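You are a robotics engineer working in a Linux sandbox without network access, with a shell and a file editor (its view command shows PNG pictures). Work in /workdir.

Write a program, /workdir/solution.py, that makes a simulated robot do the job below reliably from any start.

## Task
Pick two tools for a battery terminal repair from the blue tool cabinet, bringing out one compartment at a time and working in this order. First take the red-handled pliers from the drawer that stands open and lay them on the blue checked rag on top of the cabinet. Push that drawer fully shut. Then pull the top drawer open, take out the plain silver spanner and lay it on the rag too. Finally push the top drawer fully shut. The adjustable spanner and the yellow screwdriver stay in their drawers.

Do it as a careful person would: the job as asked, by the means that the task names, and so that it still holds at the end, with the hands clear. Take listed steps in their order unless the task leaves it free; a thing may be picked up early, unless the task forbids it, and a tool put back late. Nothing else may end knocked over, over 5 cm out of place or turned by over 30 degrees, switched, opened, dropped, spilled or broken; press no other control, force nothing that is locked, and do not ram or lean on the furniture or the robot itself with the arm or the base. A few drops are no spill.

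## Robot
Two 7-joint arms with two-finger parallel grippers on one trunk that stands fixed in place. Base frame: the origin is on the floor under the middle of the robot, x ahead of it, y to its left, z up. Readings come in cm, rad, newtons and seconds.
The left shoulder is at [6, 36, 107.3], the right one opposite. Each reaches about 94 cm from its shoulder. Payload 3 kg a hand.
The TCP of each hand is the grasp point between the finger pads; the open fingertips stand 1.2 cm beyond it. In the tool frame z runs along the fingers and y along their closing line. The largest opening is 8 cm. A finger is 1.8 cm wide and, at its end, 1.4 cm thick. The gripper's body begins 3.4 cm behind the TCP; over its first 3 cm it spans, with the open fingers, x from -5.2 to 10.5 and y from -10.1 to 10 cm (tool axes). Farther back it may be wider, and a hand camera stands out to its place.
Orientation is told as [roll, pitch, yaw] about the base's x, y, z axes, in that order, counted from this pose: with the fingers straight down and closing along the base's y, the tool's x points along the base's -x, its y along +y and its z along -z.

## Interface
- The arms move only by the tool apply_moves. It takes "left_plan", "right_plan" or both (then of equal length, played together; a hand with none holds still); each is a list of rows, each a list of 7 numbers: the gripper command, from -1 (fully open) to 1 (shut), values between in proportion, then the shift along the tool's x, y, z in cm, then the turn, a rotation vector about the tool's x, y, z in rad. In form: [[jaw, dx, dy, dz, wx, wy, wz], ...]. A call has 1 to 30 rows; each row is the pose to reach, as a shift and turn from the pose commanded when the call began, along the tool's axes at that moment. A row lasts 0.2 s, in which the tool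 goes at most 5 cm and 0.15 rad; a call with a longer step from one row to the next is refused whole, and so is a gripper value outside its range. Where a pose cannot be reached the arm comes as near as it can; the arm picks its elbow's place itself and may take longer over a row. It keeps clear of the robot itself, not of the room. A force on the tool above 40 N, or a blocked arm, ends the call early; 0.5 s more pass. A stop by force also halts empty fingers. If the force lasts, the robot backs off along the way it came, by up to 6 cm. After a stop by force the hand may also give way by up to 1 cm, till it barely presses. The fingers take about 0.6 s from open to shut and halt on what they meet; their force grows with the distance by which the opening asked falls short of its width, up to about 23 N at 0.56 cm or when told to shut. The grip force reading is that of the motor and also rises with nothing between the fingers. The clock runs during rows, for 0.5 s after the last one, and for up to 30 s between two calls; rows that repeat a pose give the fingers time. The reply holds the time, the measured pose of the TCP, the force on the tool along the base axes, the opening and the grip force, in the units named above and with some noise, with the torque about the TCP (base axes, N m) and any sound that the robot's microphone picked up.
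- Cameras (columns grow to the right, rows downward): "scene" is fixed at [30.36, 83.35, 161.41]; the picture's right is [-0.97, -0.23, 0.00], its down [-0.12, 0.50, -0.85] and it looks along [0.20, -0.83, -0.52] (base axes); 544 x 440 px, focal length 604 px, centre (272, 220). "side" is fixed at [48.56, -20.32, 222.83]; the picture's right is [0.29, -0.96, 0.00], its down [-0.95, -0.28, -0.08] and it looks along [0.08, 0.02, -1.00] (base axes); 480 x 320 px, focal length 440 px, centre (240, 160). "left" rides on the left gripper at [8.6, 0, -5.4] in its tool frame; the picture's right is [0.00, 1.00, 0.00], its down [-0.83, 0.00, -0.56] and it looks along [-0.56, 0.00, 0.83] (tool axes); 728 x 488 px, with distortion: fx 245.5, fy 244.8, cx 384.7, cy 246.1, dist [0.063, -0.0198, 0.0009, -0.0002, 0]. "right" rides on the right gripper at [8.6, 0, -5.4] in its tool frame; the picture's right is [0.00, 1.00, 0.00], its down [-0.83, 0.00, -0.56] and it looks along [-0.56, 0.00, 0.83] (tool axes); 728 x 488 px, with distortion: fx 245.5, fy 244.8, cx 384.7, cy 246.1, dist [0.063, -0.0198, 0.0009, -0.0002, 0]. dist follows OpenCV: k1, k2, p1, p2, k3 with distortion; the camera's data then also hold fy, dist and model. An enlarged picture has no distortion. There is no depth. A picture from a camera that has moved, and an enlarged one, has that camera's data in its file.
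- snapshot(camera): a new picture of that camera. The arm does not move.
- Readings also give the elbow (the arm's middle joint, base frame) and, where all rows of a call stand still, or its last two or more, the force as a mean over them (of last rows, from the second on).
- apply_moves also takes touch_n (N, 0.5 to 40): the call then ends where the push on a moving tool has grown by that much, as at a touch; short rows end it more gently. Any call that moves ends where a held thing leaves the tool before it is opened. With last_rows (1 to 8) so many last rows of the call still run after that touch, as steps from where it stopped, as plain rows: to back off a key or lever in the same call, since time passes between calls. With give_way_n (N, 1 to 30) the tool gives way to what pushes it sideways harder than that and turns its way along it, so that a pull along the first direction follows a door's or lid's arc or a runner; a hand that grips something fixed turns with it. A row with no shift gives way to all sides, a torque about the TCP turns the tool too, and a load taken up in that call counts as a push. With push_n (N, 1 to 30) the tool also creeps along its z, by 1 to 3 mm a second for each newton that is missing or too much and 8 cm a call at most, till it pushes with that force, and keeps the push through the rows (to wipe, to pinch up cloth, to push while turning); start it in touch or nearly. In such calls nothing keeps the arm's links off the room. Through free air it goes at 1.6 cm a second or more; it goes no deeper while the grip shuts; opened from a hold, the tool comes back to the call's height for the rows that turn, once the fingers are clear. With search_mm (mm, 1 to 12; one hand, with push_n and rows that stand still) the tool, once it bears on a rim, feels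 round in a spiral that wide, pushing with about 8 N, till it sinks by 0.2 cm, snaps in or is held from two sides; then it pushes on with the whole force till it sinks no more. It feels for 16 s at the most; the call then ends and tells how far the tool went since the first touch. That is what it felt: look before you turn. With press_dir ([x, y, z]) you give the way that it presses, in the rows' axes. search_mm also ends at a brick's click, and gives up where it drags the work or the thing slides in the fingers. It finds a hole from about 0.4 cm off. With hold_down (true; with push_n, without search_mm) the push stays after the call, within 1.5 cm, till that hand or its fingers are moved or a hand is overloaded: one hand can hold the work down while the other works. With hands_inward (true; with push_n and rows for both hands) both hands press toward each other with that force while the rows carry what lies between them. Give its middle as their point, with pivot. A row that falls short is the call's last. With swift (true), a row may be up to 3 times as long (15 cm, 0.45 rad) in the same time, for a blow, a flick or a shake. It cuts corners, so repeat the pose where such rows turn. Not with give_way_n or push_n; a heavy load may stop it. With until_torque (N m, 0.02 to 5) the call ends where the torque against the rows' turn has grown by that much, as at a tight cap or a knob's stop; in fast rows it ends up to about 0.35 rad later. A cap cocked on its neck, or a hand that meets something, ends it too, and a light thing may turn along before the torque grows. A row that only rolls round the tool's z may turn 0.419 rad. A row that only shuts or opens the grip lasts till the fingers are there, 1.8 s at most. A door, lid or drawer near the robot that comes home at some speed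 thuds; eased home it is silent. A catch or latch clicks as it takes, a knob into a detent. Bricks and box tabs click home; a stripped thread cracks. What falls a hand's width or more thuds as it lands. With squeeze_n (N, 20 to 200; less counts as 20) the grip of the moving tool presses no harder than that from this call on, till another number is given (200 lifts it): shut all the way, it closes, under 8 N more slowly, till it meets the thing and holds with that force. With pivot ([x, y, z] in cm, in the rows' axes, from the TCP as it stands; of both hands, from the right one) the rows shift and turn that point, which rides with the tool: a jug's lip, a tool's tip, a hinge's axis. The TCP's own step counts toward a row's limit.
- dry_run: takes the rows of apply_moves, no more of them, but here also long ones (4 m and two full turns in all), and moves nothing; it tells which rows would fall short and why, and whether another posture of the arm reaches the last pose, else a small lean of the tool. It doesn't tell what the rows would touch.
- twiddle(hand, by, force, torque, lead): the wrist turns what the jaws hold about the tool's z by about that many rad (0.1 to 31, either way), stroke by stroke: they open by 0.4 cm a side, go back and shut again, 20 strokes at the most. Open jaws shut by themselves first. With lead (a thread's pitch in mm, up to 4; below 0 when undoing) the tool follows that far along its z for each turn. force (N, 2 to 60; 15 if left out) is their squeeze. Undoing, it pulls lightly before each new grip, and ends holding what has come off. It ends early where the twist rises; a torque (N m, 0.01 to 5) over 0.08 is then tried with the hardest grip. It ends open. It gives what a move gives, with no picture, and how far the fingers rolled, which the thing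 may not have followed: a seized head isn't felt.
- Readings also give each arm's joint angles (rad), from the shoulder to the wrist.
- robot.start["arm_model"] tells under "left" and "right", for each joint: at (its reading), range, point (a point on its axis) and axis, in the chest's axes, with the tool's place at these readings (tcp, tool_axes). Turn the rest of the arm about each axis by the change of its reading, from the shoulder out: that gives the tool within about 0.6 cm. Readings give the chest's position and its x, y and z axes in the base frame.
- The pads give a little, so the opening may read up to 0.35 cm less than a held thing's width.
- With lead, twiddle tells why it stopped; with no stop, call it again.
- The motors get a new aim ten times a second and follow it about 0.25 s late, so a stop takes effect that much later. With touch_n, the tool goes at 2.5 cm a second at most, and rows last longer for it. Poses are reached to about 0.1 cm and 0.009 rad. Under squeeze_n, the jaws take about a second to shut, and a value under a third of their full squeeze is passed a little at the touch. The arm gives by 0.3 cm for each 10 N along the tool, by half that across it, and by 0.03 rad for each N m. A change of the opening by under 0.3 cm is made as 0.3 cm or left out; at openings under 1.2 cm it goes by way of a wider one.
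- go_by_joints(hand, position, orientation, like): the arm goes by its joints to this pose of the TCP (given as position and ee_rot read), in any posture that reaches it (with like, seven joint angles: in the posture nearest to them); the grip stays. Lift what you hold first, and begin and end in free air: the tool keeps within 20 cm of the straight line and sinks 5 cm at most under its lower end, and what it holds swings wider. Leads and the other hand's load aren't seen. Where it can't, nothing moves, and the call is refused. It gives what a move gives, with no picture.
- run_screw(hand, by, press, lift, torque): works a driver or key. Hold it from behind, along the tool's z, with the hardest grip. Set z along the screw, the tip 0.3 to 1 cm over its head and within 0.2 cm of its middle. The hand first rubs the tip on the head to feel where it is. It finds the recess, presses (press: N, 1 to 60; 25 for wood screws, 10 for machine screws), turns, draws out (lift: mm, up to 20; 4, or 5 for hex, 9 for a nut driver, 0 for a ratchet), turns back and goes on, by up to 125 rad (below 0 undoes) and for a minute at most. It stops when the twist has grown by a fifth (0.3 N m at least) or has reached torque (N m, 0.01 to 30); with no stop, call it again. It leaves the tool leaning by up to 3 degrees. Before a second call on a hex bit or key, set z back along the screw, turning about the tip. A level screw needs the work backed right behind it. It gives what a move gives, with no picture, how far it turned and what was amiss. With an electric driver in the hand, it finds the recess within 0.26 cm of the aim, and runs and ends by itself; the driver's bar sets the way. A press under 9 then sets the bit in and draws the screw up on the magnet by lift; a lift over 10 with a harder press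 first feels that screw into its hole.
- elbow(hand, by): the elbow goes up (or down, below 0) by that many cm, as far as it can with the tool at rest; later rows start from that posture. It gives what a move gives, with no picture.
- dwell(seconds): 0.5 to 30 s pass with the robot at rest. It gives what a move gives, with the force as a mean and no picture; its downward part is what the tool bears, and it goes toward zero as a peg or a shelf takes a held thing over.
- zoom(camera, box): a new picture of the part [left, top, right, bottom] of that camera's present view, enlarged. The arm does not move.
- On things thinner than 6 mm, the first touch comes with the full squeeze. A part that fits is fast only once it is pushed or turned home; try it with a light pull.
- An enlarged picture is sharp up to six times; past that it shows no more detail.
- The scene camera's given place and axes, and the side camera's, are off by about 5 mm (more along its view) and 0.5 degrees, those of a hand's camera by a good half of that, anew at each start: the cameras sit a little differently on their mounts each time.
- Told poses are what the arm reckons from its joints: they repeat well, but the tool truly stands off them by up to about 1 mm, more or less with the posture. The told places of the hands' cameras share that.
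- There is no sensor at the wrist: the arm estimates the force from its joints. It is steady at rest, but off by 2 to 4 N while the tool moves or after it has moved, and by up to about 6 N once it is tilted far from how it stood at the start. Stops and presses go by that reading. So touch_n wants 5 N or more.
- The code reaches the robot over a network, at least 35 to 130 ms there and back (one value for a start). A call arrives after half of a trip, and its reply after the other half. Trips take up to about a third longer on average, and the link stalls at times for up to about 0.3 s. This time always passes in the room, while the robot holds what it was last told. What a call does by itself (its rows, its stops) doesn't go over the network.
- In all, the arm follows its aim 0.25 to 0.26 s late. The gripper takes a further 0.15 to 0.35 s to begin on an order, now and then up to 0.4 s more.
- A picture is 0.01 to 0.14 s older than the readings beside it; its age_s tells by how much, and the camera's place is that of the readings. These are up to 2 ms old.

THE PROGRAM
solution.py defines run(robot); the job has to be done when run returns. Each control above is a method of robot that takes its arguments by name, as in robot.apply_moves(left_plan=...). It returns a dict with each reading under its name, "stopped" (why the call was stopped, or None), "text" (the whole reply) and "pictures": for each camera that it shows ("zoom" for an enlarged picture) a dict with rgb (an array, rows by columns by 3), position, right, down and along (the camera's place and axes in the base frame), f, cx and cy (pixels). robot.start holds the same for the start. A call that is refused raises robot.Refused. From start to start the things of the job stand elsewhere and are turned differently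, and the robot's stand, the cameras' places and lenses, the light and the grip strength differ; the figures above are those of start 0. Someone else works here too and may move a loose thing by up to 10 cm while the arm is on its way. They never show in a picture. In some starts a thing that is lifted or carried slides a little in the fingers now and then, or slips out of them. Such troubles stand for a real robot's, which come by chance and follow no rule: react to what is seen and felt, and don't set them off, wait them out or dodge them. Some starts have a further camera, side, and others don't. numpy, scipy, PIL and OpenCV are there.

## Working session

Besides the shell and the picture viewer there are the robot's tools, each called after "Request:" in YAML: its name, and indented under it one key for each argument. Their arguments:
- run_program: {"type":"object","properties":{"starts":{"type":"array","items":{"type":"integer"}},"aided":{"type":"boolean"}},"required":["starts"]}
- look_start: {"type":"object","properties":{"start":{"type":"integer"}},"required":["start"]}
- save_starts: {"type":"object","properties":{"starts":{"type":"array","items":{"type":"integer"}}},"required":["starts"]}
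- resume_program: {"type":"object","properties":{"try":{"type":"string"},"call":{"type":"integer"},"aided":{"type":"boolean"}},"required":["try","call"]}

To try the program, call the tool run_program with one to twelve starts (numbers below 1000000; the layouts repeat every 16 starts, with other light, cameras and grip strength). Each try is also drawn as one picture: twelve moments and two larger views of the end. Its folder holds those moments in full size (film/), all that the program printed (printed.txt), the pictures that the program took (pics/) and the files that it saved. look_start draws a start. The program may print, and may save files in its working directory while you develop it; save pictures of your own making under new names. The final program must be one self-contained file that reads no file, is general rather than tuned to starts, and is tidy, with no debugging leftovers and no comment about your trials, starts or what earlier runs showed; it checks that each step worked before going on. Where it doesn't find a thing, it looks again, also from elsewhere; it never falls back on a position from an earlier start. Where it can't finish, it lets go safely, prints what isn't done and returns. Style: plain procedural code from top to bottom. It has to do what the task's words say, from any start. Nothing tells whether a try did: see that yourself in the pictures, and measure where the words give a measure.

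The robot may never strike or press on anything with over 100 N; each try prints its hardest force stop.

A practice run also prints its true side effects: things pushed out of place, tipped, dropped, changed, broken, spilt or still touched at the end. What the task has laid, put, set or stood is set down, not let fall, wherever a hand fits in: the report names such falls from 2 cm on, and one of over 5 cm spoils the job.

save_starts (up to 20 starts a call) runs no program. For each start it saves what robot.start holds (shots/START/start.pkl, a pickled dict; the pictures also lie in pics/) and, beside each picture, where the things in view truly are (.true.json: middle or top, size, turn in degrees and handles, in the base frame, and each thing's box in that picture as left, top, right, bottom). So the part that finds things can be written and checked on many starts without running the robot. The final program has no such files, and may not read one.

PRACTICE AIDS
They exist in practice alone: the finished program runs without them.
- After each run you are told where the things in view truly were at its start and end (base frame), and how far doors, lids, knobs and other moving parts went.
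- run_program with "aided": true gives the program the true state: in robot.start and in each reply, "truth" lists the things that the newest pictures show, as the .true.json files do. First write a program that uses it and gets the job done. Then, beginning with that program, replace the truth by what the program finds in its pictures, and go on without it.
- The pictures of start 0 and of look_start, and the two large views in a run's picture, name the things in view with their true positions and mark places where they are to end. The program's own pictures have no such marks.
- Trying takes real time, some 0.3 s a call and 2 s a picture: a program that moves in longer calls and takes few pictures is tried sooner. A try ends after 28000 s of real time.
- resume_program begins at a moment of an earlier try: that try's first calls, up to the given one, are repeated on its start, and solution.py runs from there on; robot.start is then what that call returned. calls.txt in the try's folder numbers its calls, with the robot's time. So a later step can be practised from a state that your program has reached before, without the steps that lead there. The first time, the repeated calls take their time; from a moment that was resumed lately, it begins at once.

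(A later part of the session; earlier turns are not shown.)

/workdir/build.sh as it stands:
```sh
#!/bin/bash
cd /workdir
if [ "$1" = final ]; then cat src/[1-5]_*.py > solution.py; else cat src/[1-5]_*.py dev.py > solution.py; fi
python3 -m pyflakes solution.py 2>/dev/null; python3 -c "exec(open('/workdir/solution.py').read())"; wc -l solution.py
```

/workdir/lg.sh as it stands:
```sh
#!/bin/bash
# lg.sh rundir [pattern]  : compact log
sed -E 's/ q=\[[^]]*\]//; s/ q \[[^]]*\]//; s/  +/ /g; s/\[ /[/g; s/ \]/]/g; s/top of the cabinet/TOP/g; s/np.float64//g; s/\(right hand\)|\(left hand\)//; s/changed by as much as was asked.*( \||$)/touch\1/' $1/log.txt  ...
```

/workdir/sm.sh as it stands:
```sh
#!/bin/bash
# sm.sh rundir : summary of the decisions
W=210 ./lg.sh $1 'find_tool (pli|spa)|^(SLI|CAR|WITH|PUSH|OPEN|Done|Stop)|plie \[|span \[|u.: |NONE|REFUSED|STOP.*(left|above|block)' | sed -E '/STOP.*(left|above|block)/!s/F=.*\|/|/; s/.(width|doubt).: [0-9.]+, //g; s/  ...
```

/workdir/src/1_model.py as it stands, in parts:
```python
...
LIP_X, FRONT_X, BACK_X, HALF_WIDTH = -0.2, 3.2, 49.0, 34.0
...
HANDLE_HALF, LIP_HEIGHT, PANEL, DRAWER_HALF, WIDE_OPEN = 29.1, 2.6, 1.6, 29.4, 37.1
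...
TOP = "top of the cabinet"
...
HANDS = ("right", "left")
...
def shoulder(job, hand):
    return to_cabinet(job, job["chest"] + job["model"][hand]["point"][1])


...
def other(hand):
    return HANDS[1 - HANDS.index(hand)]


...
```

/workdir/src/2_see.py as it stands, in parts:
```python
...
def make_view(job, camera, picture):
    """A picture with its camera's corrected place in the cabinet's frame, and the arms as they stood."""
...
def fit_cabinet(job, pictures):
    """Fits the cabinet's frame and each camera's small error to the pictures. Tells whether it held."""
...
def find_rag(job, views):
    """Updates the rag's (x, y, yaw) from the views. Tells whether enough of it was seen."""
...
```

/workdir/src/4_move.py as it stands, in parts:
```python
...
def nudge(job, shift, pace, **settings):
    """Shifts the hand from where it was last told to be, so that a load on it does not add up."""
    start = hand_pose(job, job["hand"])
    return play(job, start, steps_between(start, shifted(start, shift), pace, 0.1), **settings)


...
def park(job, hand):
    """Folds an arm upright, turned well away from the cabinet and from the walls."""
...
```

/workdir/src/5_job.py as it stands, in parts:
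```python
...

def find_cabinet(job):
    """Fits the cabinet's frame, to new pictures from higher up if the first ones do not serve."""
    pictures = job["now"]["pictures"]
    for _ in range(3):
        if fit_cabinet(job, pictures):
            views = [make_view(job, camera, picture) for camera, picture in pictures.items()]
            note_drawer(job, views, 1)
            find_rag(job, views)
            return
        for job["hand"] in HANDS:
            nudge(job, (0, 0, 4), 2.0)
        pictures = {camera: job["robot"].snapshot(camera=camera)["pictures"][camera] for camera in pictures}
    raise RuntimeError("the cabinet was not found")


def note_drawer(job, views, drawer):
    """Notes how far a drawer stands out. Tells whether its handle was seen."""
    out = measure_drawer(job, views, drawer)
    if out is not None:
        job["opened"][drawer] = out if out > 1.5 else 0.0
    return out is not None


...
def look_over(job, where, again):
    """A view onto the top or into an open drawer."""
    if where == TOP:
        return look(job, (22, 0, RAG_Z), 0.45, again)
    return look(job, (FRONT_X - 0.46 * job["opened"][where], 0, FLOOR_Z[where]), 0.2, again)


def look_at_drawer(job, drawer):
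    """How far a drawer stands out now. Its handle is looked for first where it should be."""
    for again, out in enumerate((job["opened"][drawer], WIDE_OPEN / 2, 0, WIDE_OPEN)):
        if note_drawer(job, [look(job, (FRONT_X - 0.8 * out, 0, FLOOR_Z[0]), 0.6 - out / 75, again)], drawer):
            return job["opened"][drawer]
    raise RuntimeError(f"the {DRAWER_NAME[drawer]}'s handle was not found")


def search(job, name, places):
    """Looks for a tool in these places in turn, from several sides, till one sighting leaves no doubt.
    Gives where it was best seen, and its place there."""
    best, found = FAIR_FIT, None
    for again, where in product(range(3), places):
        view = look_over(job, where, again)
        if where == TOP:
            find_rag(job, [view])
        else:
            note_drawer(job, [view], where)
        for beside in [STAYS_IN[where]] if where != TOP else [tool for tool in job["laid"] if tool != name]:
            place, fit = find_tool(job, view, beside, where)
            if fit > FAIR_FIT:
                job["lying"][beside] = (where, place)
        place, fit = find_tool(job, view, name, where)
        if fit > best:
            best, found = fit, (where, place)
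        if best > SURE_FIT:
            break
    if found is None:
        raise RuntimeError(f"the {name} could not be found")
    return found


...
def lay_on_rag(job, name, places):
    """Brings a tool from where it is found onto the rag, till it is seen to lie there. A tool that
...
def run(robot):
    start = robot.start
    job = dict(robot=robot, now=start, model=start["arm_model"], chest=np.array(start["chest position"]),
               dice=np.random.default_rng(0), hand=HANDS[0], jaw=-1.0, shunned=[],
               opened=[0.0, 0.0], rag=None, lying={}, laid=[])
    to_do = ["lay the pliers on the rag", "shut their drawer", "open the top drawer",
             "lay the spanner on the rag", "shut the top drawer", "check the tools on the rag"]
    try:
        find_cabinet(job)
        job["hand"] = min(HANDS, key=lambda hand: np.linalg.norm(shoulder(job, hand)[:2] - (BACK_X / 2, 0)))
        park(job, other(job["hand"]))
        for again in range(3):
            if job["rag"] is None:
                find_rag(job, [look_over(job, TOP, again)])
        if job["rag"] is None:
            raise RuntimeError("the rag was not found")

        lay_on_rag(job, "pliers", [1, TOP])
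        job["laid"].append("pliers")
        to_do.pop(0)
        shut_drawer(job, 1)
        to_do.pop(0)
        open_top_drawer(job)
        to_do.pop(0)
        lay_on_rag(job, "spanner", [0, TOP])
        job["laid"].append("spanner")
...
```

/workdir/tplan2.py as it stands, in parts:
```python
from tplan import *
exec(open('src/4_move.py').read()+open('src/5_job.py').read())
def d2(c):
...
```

```bash
cd /workdir; cat devdrop.py; for r in runs/013_start1{62,64,75}; do echo == $r; ./sm.sh $r; done | cut -c1-170
```

```text
# ---- test hook: lets the tool fall once near the cabinet's front rim
_carry, _glide, _run2 = carry, glide, run
def carry(job, way, hold):
    name = "spanner" if job["laid"] else "pliers"
    _J["drop"] = way["over"] if _J["left"].get(name) and way["grasp"][2, 3] < 90 else None
    _J["name"] = name
    return _carry(job, way, hold)
def glide(job, stations, pace=2.0, **s):
    if _J.get("drop") is not None and stations[0] is _J["drop"]:
        _J["drop"] = None; _J["left"][_J["name"]] -= 1
        x = _J["rng"].uniform(*DROP_RANGE); here = hand_pose(job, job["hand"]); print("DROP at", round(x, 1))
        part = (x - here[0, 3]) / (stations[0][0, 3] - here[0, 3])
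        _glide(job, [shifted(here, part * (stations[0][:, 3] - here[:, 3]))], pace)
        set_jaws(job, 8)
        return False
    return _glide(job, stations, pace, **s)
DROP_RANGE = (1, 13)
def run(robot):
    _J["rng"] = np.random.default_rng(int(np.asarray(robot.start["pictures"]["scene"]["rgb"], np.int64).sum()))
    _J["left"] = dict(pliers=1, spanner=1)
    _run2(robot)
== runs/013_start162
 #1 go t=5 p=[-20.46 59.6 124.36] | plie [-12.99 22.92 73.7] y136 t1; sec=30.00; top=0.00
 pliers in 1: [-13.94 22.4] y135 fit 0.88 
 choose cost 0.8 {'u': -1.8, 'v': 0.0, 'facing': 0.0, 'tilt': 0.33, 'spin': 0.0} goal [25.18 -9.29 0.05]
 pliers in 1: [-13.19 22.15] y135 fit 0.85 
 pliers in 1: [-13.44 22.4] y136 fit 0.77 
CARRY []
 #19 ap12 t=48 p=[-13.36 20.89 86.67] F=[-2. 0. -0.] w=0.04 g=0 STOP row 4 : the held thing left the tool; the commanded pose is now | plie [-19.19 17.51 73.8] y118 t177;
 #20 ap6 t=49 p=[-13.39 20.9 86.67] | plie [-19.29 17.41 73.7] y118 t179
WITHDRAW []
 pliers in 1: [-18.94 17.9] y118 fit 0.94 
 choose cost 4.5 {'u': -6.5, 'v': 0.0, 'facing': 0.0, 'tilt': 0.33, 'spin': 0.0} goal [25.18 -9.29 0.05]
PUSH_DRAWER [1, 37.1]
 #30 ap7 t=79 p=[-23.97 12.06 81.75] | plie [-19.39 17.41 73.7] y118 t179; sec=30.12
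 #31 ap7 t=81 p=[-29.2 12.01 81.73] | plie [-24.69 17.41 73.7] y118 t179; sec=35.37
 #32 ap8 t=83 p=[-31.12 12. 81.74] | plie [-26.59 17.4 73.7] y118 t179; sec=37.29
 pliers in 1: [-26.25 17.9] y118 fit 0.93 
 choose cost 4.7 {'u': -6.5, 'v': 0.0, 'facing': 0.0, 'tilt': 0.33, 'spin': 0.0} goal [25.1 -7.8 0.05]
 choose cost 3.8 {'u': -6.5, 'v': -0.5, 'above': 0.0, 'facing': 0.0, 'tilt': 0.58, 'spin': 3.14} goal (6, -3)
 pliers in 1: [-26. 17.9] y118 fit 0.93 
 pliers in 1: [-26. 18.15] y118 fit 0.89 
SLIDE []
 #46 ap6 t=121 p=[-22.5 12.37 74.46] | plie [-26.59 17.5 73.7] y122 t179
 #47 ap2 t=122 p=[-22.54 12.38 74.56] | plie [-26.59 17.5 73.7] y122 t180
 #48 ap14 t=126 p=[-16.59 9.41 74.6] | plie [-20.68 14.51 73.7] y122 t180
 #49 ap6 t=128 p=[-16.59 9.41 74.6] | plie [-20.68 14.51 73.7] y122 t179
WITHDRAW []
 pliers in 1: [-20.25 14.9] y121 fit 0.95 
 choose cost 0.3 {'u': 0.3, 'v': 0.0, 'facing': 3.14, 'tilt': 0.2, 'spin': 3.14} goal [25.18 -9.29 0.05]
 pliers in 1: [-19.75 14.65] y121 fit 0.95 
 pliers in 1: [-19.75 14.65] y122 fit 0.91 
CARRY []
 #65 ap6 t=178 p=[-19.89 14.86 74.35] | plie [-20.58 14.51 73.7] y122 t179
 #66 ap5 t=180 p=[-19.87 14.91 76.74] | plie [-20.58 14.51 76.] y122 t179
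 #67 ap3 t=181 p=[-19.89 14.96 79.39] | plie [-20.58 14.61 78.7] y122 t179
 #68 ap13 t=184 p=[-20.09 14.71 101.4] | plie [-20.78 14.41 100.7] y122 t179
 #69 ap12 t=187 p=[-19.85 14.92 101.42] | plie [-19.88 14.11 100.7] y-177 t179
 #70 ap27 t=193 p=[25. -9.08 101.44] | plie [24.95 -9.93 100.7] y-176 t179
 #72 ap1 t=199 p=[24.94 -9.05 97.94] | plie [24.85 -9.93 97.2] y-176 t179
 #73 ap6 t=201 p=[24.96 -9.05 97.95] | plie [24.85 -9.93 97.1] y-177 t180
 pliersT 0.85 ;PUSH_DRAWER [1, 0.0]
 #109 snapshot {'camera': 'right'} | span [-11.76 -0.48 84.1] y-55 t1
 spanner in 0: [-12.28 -0.35] y-56 fit 0.91 
 choose cost 0.7 {'u': -2.0, 'v': 0.0, 'facing': 0.0, 'tilt': 0.2, 'spin': 3.14} goal [25.71 -0.31 0.05]
 spanner in 0: [-11.78 -0.6] y-56 fit 0.89 
 spanner in 0: [-11.78 -0.35] y-56 fit 0.85 
CARRY []
 pliersT 0.84 ; spannerT 0.78 ;PUSH_DRAWER [0, 0.0]
 spannerT 0.77 ; pliersT 0.83 ; pliersT 0.83 ; spannerT 0.78 ;Done: the pliers and the spanner lie on the rag and both drawers are shut.
== runs/013_start164
 #1 go t=4 p=[-28.81 54.79 124.36] | plie [-18.98 4.28 73.7] y-65 t1; sec=30.00; top=0.00
 pliers in 1: [-18.6 4.65] y-65 fit 0.92 
 choose NONE 
PUSH_DRAWER [1, 37.1]
 #11 ap7 t=27 p=[-29.01 4.02 81.74] | plie [-23.98 4.26 73.7] y-65 t1; sec=34.99
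 #12 ap9 t=30 p=[-31.1 4. 81.74] | plie [-26.08 4.26 73.7] y-65 t1; sec=37.08
 pliers in 1: [-25.5 4.65] y-64 fit 0.92 
 choose NONE 
 choose cost 2.2 {'u': 4.8, 'v': 1.95, 'above': 0.0, 'facing': 3.14, 'tilt': 0.2, 'spin': 3.14} goal (6, 3)
 pliers in 1: [-25.25 4.4] y-65 fit 0.84 
 pliers in 1: [-25.25 4.65] y-65 fit 0.74 
SLIDE []
WITHDRAW []
 pliers in 1: [-18.75 8.15] y-55 fit 0.96 
 choose cost 1.3 {'u': 0.3, 'v': 0.0, 'facing': 0.0, 'tilt': 0.58, 'spin': 3.14} goal [22.88 -9.41 0.05]
 pliers in 1: [-18.5 7.9] y-55 fit 0.96 
 pliers in 1: [-18.5 7.9] y-55 fit 0.69 
CARRY []
 pliersT 0.90 ;PUSH_DRAWER [1, 0.0]
 #91 snapshot {'camera': 'right'} | span [-10.32 -22.2 84.1] y-167 t1
 spanner in 0: [-10.51 -22.1] y-168 fit 0.88 
 choose NONE 
 choose cost 1.5 {'u': 0.0, 'v': 2.1, 'above': 0.0, 'facing': 1.57, 'tilt': 0.35, 'spin': 3.14} goal [-2.08 9.78]
 spanner in 0: [-10.01 -22.35] y-166 fit 0.87 
 spanner in 0: [-7.76 -21.85] y-167 fit 0.45 
SLIDE []
WITHDRAW []
 spanner in 0: [-12.51 -13.35] y-167 fit 0.88 
 choose cost 3.1 {'u': -2.0, 'v': 0.0, 'facing': 0.0, 'tilt': 0.47, 'spin': 3.14} goal [21.82 0.02 0.05]
 spanner in 0: [-12.51 -13.35] y-166 fit 0.88 
 spanner in 0: [-12.51 -13.35] y-166 fit 0.85 
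CARRY []
 pliersT 0.89 ; spannerT 0.81 ;PUSH_DRAWER [0, 0.0]
 spannerT 0.80 ; pliersT 0.90 ; pliersT 0.90 ; spannerT 0.79 ;Done: the pliers and the spanner lie on the rag and both drawers are shut.
== runs/013_start175
 #1 go t=5 p=[-20.27 59.72 124.44] | plie [-0.42 19.7 73.7] y-30 t1; sec=30.00; top=0.00
 pliers in 1: [-0.63 20.4] y-28 fit 0.74 
 choose NONE 
PUSH_DRAWER [1, 37.1]
 #9 ap7 t=24 p=[-28.88 11.11 81.7] | plie [-5.82 19.71 73.7] y-30 t1; sec=35.36
 #10 ap8 t=26 p=[-30.73 11.12 81.71] | plie [-7.62 19.71 73.7] y-30 t1; sec=37.23
 pliers in 1: [-7.75 20.4] y-28 fit 0.80 
 choose cost 3.5 {'u': 4.8, 'v': 0.0, 'facing': 0.0, 'tilt': 0.33, 'spin': 0.0} goal [25.18 -9.29 0.05]
 choose cost 0.9 {'u': 0.3, 'v': -0.85, 'above': 0.0, 'facing': 3.14, 'tilt': 0.0, 'spin': 3.14} goal (-6, -6)
 pliers in 1: [-7.5 20.4] y-30 fit 0.86 
 pliers in 1: [-7.5 20.4] y-30 fit 0.74 
SLIDE []
WITHDRAW []
 pliers in 1: [-14. 13.65] y-30 fit 0.87 
 choose cost 0.3 {'u': 0.3, 'v': 0.0, 'facing': 0.0, 'tilt': 0.2, 'spin': 3.14} goal [25.18 -9.29 0.05]
 pliers in 1: [-14. 13.65] y-31 fit 0.91 
 #41 ap14 t=118 p=[-13.69 13.52 76.72] | plie [-20.32 20.33 73.7] y-80 t1; sec=37.24
 pliers in 1: [-19.25 20.4] y-89 fit 0.22 
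WITHDRAW []
 pliers in 1: [-19.5 20.65] y-86 s0.12 fit 0.80 
 choose cost 0.3 {'u': 0.3, 'v': 0.0, 'facing': 3.14, 'tilt': 0.18, 'spin': 0.0} goal [25.18 -9.29 0.05]
 pliers in 1: [-19.25 20.4] y-85 s0.12 fit 0.82 
 pliers in 1: [-19.25 20.9] y-85 s0.12 fit 0.77 
CARRY []
 #59 ap6 t=174 p=[-19.24 20.11 74.18] | plie [-19.92 20.23 73.7] y-85 t1; sec=37.23
 #62 ap13 t=180 p=[-19.28 20.15 101.37] | plie [-20.02 20.43 100.8] y-85 t3
 #64 ap28 t=191 p=[24.69 -9.57 101.06] | plie [25.03 -8.84 100.5] y-177 t3
 pliersT 0.93 ;PUSH_DRAWER [1, 0.0]
 #105 snapshot {'camera': 'right'} | span [-0.29 -22.4 84.1] y151 t1
 spanner in 0: [-0.3 -22.6] y151 fit 0.56 
 choose cost 5.1 {'u': 7.2, 'v': 0.0, 'facing': 3.14, 'tilt': 0.0, 'spin': 0.0} goal [24.71 -0.31 0.05]
 choose cost 2.5 {'u': 7.2, 'v': 0.0, 'above': 0.0, 'facing': 3.14, 'tilt': 0.18, 'spin': 0.0} goal (-10, 10)
 spanner in 0: [-0.3 -22.6] y150 fit 0.47 
 spanner in 0: [-0.55 -22.6] y150 fit 0.22 
SLIDE []
WITHDRAW []
 spanner in 0: [-10.3 -12.6] y151 fit 0.93 
 choose cost 0.8 {'u': 0.3, 'v': 0.0, 'facing': 3.14, 'tilt': 0.18, 'spin': 0.0} goal [22.41 -0.43 0.05]
 spanner in 0: [-10.05 -12.6] y151 fit 0.84 
 spanner in 0: [-10.05 -12.6] y151 fit 0.65 
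CARRY []
 pliersT 0.92 ; spannerT 0.79 ;PUSH_DRAWER [0, 0.0]
 spannerT 0.80 ; pliersT 0.93 ; pliersT 0.93 ; spannerT 0.80 ;Done: the pliers and the spanner lie on the rag and both drawers are shut.
```

```bash
cd /workdir; python3 - <<'E'
def sub(p, a, b):
    s=open(p).read(); assert s.count(a)==1,(p,a,s.count(a)); open(p,'w').write(s.replace(a,b))
def between(p,a,b,new):
    s=open(p).read(); i=s.index(a); j=s.index(b,i); open(p,'w').write(s[:i]+new+s[j:])
P='src/5_job.py'
between(P,'def find_cabinet','def note_drawer','''def find_cabinet(job):
    """Fits the cabinet's frame, to new pictures from higher up if the first ones do not serve. Gives their views."""
    pictures = job["now"]["pictures"]
    for _ in range(3):
        if fit_cabinet(job, pictures):
            return [make_view(job, camera, picture) for camera, picture in pictures.items()]
        for hand in HANDS:
            job["hand"] = hand
            nudge(job, (0, 0, 4), 2.0)
        pictures = {camera: job["robot"].snapshot(camera=camera)["pictures"][camera] for camera in pictures}
    raise RuntimeError("the cabinet was not found")


''')
sub(P,'''            find_rag(job, [view])
        else:
            note_drawer(job, [view], where)
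''','''            find_rag(job, [view])
''')
between(P,'        find_cabinet(job)\n','        lay_on_rag(job, "pliers"','''        views = find_cabinet(job)
        job["hand"] = min(HANDS, key=lambda hand: np.linalg.norm(shoulder(job, hand)[:2] - (BACK_X / 2, 0)))
        park(job, other(job["hand"]))
        if not note_drawer(job, views, 1):
            look_at_drawer(job, 1)
        if not find_rag(job, views) and not any(find_rag(job, [look_over(job, TOP, again)]) for again in range(3)):
            raise RuntimeError("the rag was not found")

''')
sub(P,'opened=[0.0, 0.0], rag','opened=[0.0, WIDE_OPEN], rag')
E
sed -n 1,400p src/5_job.py
```

```text
# ---------------------------------------------------------------- the steps of the job

def find_cabinet(job):
    """Fits the cabinet's frame, to new pictures from higher up if the first ones do not serve. Gives their views."""
    pictures = job["now"]["pictures"]
    for _ in range(3):
        if fit_cabinet(job, pictures):
            return [make_view(job, camera, picture) for camera, picture in pictures.items()]
        for hand in HANDS:
            job["hand"] = hand
            nudge(job, (0, 0, 4), 2.0)
        pictures = {camera: job["robot"].snapshot(camera=camera)["pictures"][camera] for camera in pictures}
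    raise RuntimeError("the cabinet was not found")


def note_drawer(job, views, drawer):
    """Notes how far a drawer stands out. Tells whether its handle was seen."""
    out = measure_drawer(job, views, drawer)
    if out is not None:
        job["opened"][drawer] = out if out > 1.5 else 0.0
    return out is not None


def look(job, target, slant, again):
    """A view of a point from the hand's camera, from another side each time that it is asked again."""
    side = (0, 0.9, -0.9)[again % 3]
    options = look_options(np.add(target, (0, 8 * side, 0)), slant, side)
    for _ in range(3):
        if begin(job, choose(job, options, FULL_WIDTH)):
            return take_view(job, job["hand"])
    raise RuntimeError("the hand's camera cannot be brought over the cabinet")


def look_over(job, where, again):
    """A view onto the top or into an open drawer."""
    if where == TOP:
        return look(job, (22, 0, RAG_Z), 0.45, again)
    return look(job, (FRONT_X - 0.46 * job["opened"][where], 0, FLOOR_Z[where]), 0.2, again)


def look_at_drawer(job, drawer):
    """How far a drawer stands out now. Its handle is looked for first where it should be."""
    for again, out in enumerate((job["opened"][drawer], WIDE_OPEN / 2, 0, WIDE_OPEN)):
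        if note_drawer(job, [look(job, (FRONT_X - 0.8 * out, 0, FLOOR_Z[0]), 0.6 - out / 75, again)], drawer):
            return job["opened"][drawer]
    raise RuntimeError(f"the {DRAWER_NAME[drawer]}'s handle was not found")


def search(job, name, places):
    """Looks for a tool in these places in turn, from several sides, till one sighting leaves no doubt.
    Gives where it was best seen, and its place there."""
    best, found = FAIR_FIT, None
    for again, where in product(range(3), places):
        view = look_over(job, where, again)
        if where == TOP:
            find_rag(job, [view])
        for beside in [STAYS_IN[where]] if where != TOP else [tool for tool in job["laid"] if tool != name]:
            place, fit = find_tool(job, view, beside, where)
            if fit > FAIR_FIT:
                job["lying"][beside] = (where, place)
        place, fit = find_tool(job, view, name, where)
        if fit > best:
            best, found = fit, (where, place)
        if best > SURE_FIT:
            break
    if found is None:
        raise RuntimeError(f"the {name} could not be found")
    return found


def push_drawer(job, drawer, target):
    """Moves a drawer with the shut fingertips. Tells whether it came to the target, by their place;
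    None if the arm has no way to do it."""
    now, then = list(job["opened"]), list(job["opened"])
    then[drawer] = target
    choice = choose(job, push_options(job, drawer, target), 0, [now] * 3 + [then] * 3)
    if choice is None:
        return None
    if not begin(job, choice):
        return False
    job["lying"].pop(STAYS_IN[drawer], None)
    near, start, end, _, gone = choice["way"][1:]
    way = np.sign(now[drawer] - target)
    almost = steps_between(start, end, 0.5, 1)[-5:][0]
    arrived = glide(job, [near], touch_n=10) and glide(job, [start], 0.5) and glide(job, [almost], 1.0)
    if arrived and target > 0:
        arrived = glide(job, [end], 0.3, touch_n=25)
    elif arrived:
        clicked = False
        for force in (12, 20, 28):
            glide(job, [shifted(end, (1.5, 0, 0))], 0.15, touch_n=force)
            arrived = hand_pose(job, job["hand"])[0, 3] > end[0, 3] - SHUT_WITHIN
            clicked = clicked or "click" in job["now"]["text"]
            if arrived and clicked:
                break
    short = end[0, 3] - hand_pose(job, job["hand"])[0, 3]
    job["opened"][drawer] = target if arrived else max(target + short, 0)
    here = hand_pose(job, job["hand"])
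    glide(job, [shifted(here, (-4 * way, 0, 0)), shifted(here, gone[:, 3] - end[:, 3])])
    return arrived


def shut_drawer(job, drawer):
    for _ in range(4):
        if push_drawer(job, drawer, 0.0) and look_at_drawer(job, drawer) == 0:
            return
    raise RuntimeError(f"the {DRAWER_NAME[drawer]} does not shut")


def pull_top_drawer(job):
    """Pinches the handle, with the lower finger behind its lip, and draws the drawer out as far as the arm can."""
    now = list(job["opened"])
    for target in WIDE_OPEN - np.array([0, 3, 7, 12, 18]):
        choice = choose(job, pull_options(job, target), 7, [now] * 2 + [[target, now[1]]] * 3)
        if choice is not None:
            break
    if not begin(job, choice):
        return
    start = choice["way"][1]
    glide(job, [shifted(start, (-4, 0, 0))])
    if not glide(job, [start], 0.3, touch_n=8):
        nudge(job, (-0.3, 0, 0), 0.3)
    set_jaws(job, 0, give_way_n=4)
    if holds(job):
        if nudge(job, (-2.5, 0, 0), 0.25, give_way_n=8):
            nudge(job, (2.5 + now[0] - target, 0, 0), 1.0, give_way_n=8)
        job["opened"][0] += start[0, 3] - hand_pose(job, job["hand"])[0, 3]
    set_jaws(job, 7, give_way_n=4)
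    here = hand_pose(job, job["hand"])
    glide(job, [shifted(here, (-5, 0, 0)), shifted(here, (-5, 0, 10))], 1.0)


def open_top_drawer(job):
    """Opens the top drawer by its handle; if that leaves it short, the fingertips draw it on from inside."""
    for _ in range(5):
        if job["opened"][0] < WIDE_OPEN / 2 - 1:
            pull_top_drawer(job)
        else:
            push_drawer(job, 0, WIDE_OPEN)
        if look_at_drawer(job, 0) > WIDE_OPEN - 2:
            return
    if job["opened"][0] < 25:
        raise RuntimeError("the top drawer does not open")


def reach_down(job, name, where, place, choice):
    """Brings the open fingers down beside a tool, and looks twice on the way whether it still lies there.
    Gives the stations of the way; None if the tool has moved or the fingers have landed on something."""
    if not begin(job, choice):
        return None
    for key, pace, leeway in (("ready", 2.0, (2.2, 2.2)), ("near", 0.5, (4, 1.8))):
        if not glide(job, [choice["plan"](place)[key]], pace, touch_n=10):
            return None
        now, fit = find_tool(job, take_view(job, job["hand"]), name, where, place)
        if name == "spanner" and abs(wrap(now[2] - place[2])) > np.pi / 2:
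            now[2] += np.pi
        if np.any(abs((outline(name, now) - outline(name, place)) @ yawed(place[2])[:2, :2]) > leeway):
            job["sighted"] = (where, now) if fit > SURE_FIT else None
            return None
        place = now if key == "ready" else place
    way = choice["plan"](place)
    if glide(job, [shifted(way["grasp"], (0, 0, 0.3))], 0.15, touch_n=6):
        glide(job, [shifted(way["grasp"], (0, 0, -1.0))], 0.07, touch_n=6)
    if hand_pose(job, job["hand"])[2, 3] > way["grasp"][2, 3] + 0.45:
        return None
    nudge(job, (0, 0, 0.2 if where == TOP else 0.04), 0.3)
    return way


def slide(job, way, hold):
    """Slides the tool at the fingers along its drawer's floor: pinched, pressed on or just raked."""
    if hold["width"]:
        set_jaws(job, 0)
    nudge(job, (0, 0, -0.2 if hold["above"] else 0.15), 0.1)
    nudge(job, way["moved"][:, 3] - way["grasp"][:, 3], 0.5, touch_n=20 if hold["above"] else 12)
    set_jaws(job, FULL_WIDTH)
    nudge(job, (0, 0, 3.5), 1.0)


def set_down(job, level):
    """Lowers what is held till it rests, near this height of the TCP, and lets go of it."""
    for force in (6, 10, 14):
        here = hand_pose(job, job["hand"])
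        glide(job, [shifted(here, (0, 0, level - 1.0 - here[2, 3]))], 0.2, touch_n=force)
        if hand_pose(job, job["hand"])[2, 3] < level + 0.7:
            break
    nudge(job, (0, 0, 0.1), 0.3)
    set_jaws(job, job["now"][job["hand"] + "_width"] + 1.6)


def carry(job, way, hold):
    """Grips the tool at the fingers, carries it to its place and sets it down; if the way is barred,
    puts it back. Tells whether it got there."""
    set_jaws(job, 0)
    if abs(job["now"][job["hand"] + "_width"] - hold["width"]) > 1.0:
        set_jaws(job, min(hold["width"] + 3, FULL_WIDTH))
        return False
    route = [way[key] for key in ("lifted", "clear", "high", "turned", "over")]
    for k, target in enumerate(route):
        if not glide(job, [target], 2.0 if k else 0.6) or not holds(job):
            set_jaws(job, 0)
            if holds(job):
                glide(job, route[:max(k, 1)][::-1], 1.0)
                set_down(job, way["grasp"][2, 3])
            return False
    set_down(job, way["laid"][2, 3])
    return glide(job, [way["off"], way["gone"]], 1.0)


def lay_on_rag(job, name, places):
    """Brings a tool from where it is found onto the rag, till it is seen to lie there. A tool that
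    cannot be taken near its balance point is first given room: the drawer is widened, or the tool slid."""
    failed = []
    for _ in range(20):
        where, place = job.pop("sighted", None) or search(job, name, places)
        job["lying"].pop(name, None)
        if where == TOP and on_rag(job, outline(name, place)).min() > -2:
            job["lying"][name] = (TOP, place)
            return
        choice = choose_hold(job, carry_options(job, name, where, place), TOOLS[name]["opening"], failed)
        if where != TOP and (choice is None or choice["hold"]["doubt"] > 1):
            if job["opened"][where] < WIDE_OPEN - 2 and push_drawer(job, where, WIDE_OPEN) is not None:
                continue
            choice = choose_hold(job, slide_options(job, name, where, place), FULL_WIDTH, failed) or choice
        if choice is None:
            continue
        way = reach_down(job, name, where, place, choice)
        if way is not None and "moved" in way:
            slide(job, way, choice["hold"])
        elif way is not None and carry(job, way, choice["hold"]):
            places = sorted(places, key=lambda spot: spot != TOP)
            continue
        else:
            failed.append(choice["hold"])
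        withdraw(job)
    raise RuntimeError(f"the {name} could not be laid on the rag")


def let_go(job):
    """Sets down whatever is still held, opens the fingers and takes the hand clear."""
    here = hand_pose(job, job["hand"])
    if holds(job) and here[2, 2] < -0.5:
        glide(job, [shifted(here, (0, 0, FLOOR_Z[1] - here[2, 3]))], 0.4, touch_n=8)
    set_jaws(job, min(job["now"][job["hand"] + "_width"] + 4, 7))
    withdraw(job)


def run(robot):
    start = robot.start
    job = dict(robot=robot, now=start, model=start["arm_model"], chest=np.array(start["chest position"]),
               dice=np.random.default_rng(0), hand=HANDS[0], jaw=-1.0, shunned=[],
               opened=[0.0, WIDE_OPEN], rag=None, lying={}, laid=[])
    to_do = ["lay the pliers on the rag", "shut their drawer", "open the top drawer",
             "lay the spanner on the rag", "shut the top drawer", "check the tools on the rag"]
    try:
        views = find_cabinet(job)
        job["hand"] = min(HANDS, key=lambda hand: np.linalg.norm(shoulder(job, hand)[:2] - (BACK_X / 2, 0)))
        park(job, other(job["hand"]))
        if not note_drawer(job, views, 1):
            look_at_drawer(job, 1)
        if not find_rag(job, views) and not any(find_rag(job, [look_over(job, TOP, again)]) for again in range(3)):
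            raise RuntimeError("the rag was not found")

        lay_on_rag(job, "pliers", [1, TOP])
        job["laid"].append("pliers")
        to_do.pop(0)
        shut_drawer(job, 1)
        to_do.pop(0)
        open_top_drawer(job)
        to_do.pop(0)
        lay_on_rag(job, "spanner", [0, TOP])
        job["laid"].append("spanner")
        to_do.pop(0)
        shut_drawer(job, 0)
        to_do.pop(0)
        for name in job["laid"]:
            lay_on_rag(job, name, [TOP])
        print("Done: the pliers and the spanner lie on the rag and both drawers are shut.")
    except (RuntimeError, robot.Refused) as trouble:
        print(f"Stopped, since {trouble}. Not done: {'; '.join(to_do)}.")
        try:
            let_go(job)
        except robot.Refused as refusal:
            print(f"The hand could not be taken clear: {refusal}")
```

```bash
cd /workdir; ./build.sh; sed -i 's/DROP_RANGE = (1, 13)/DROP_RANGE = (-2, 10)/' devdrop.py; cat devdrop.py >> solution.py
```

```text
1307 solution.py
```

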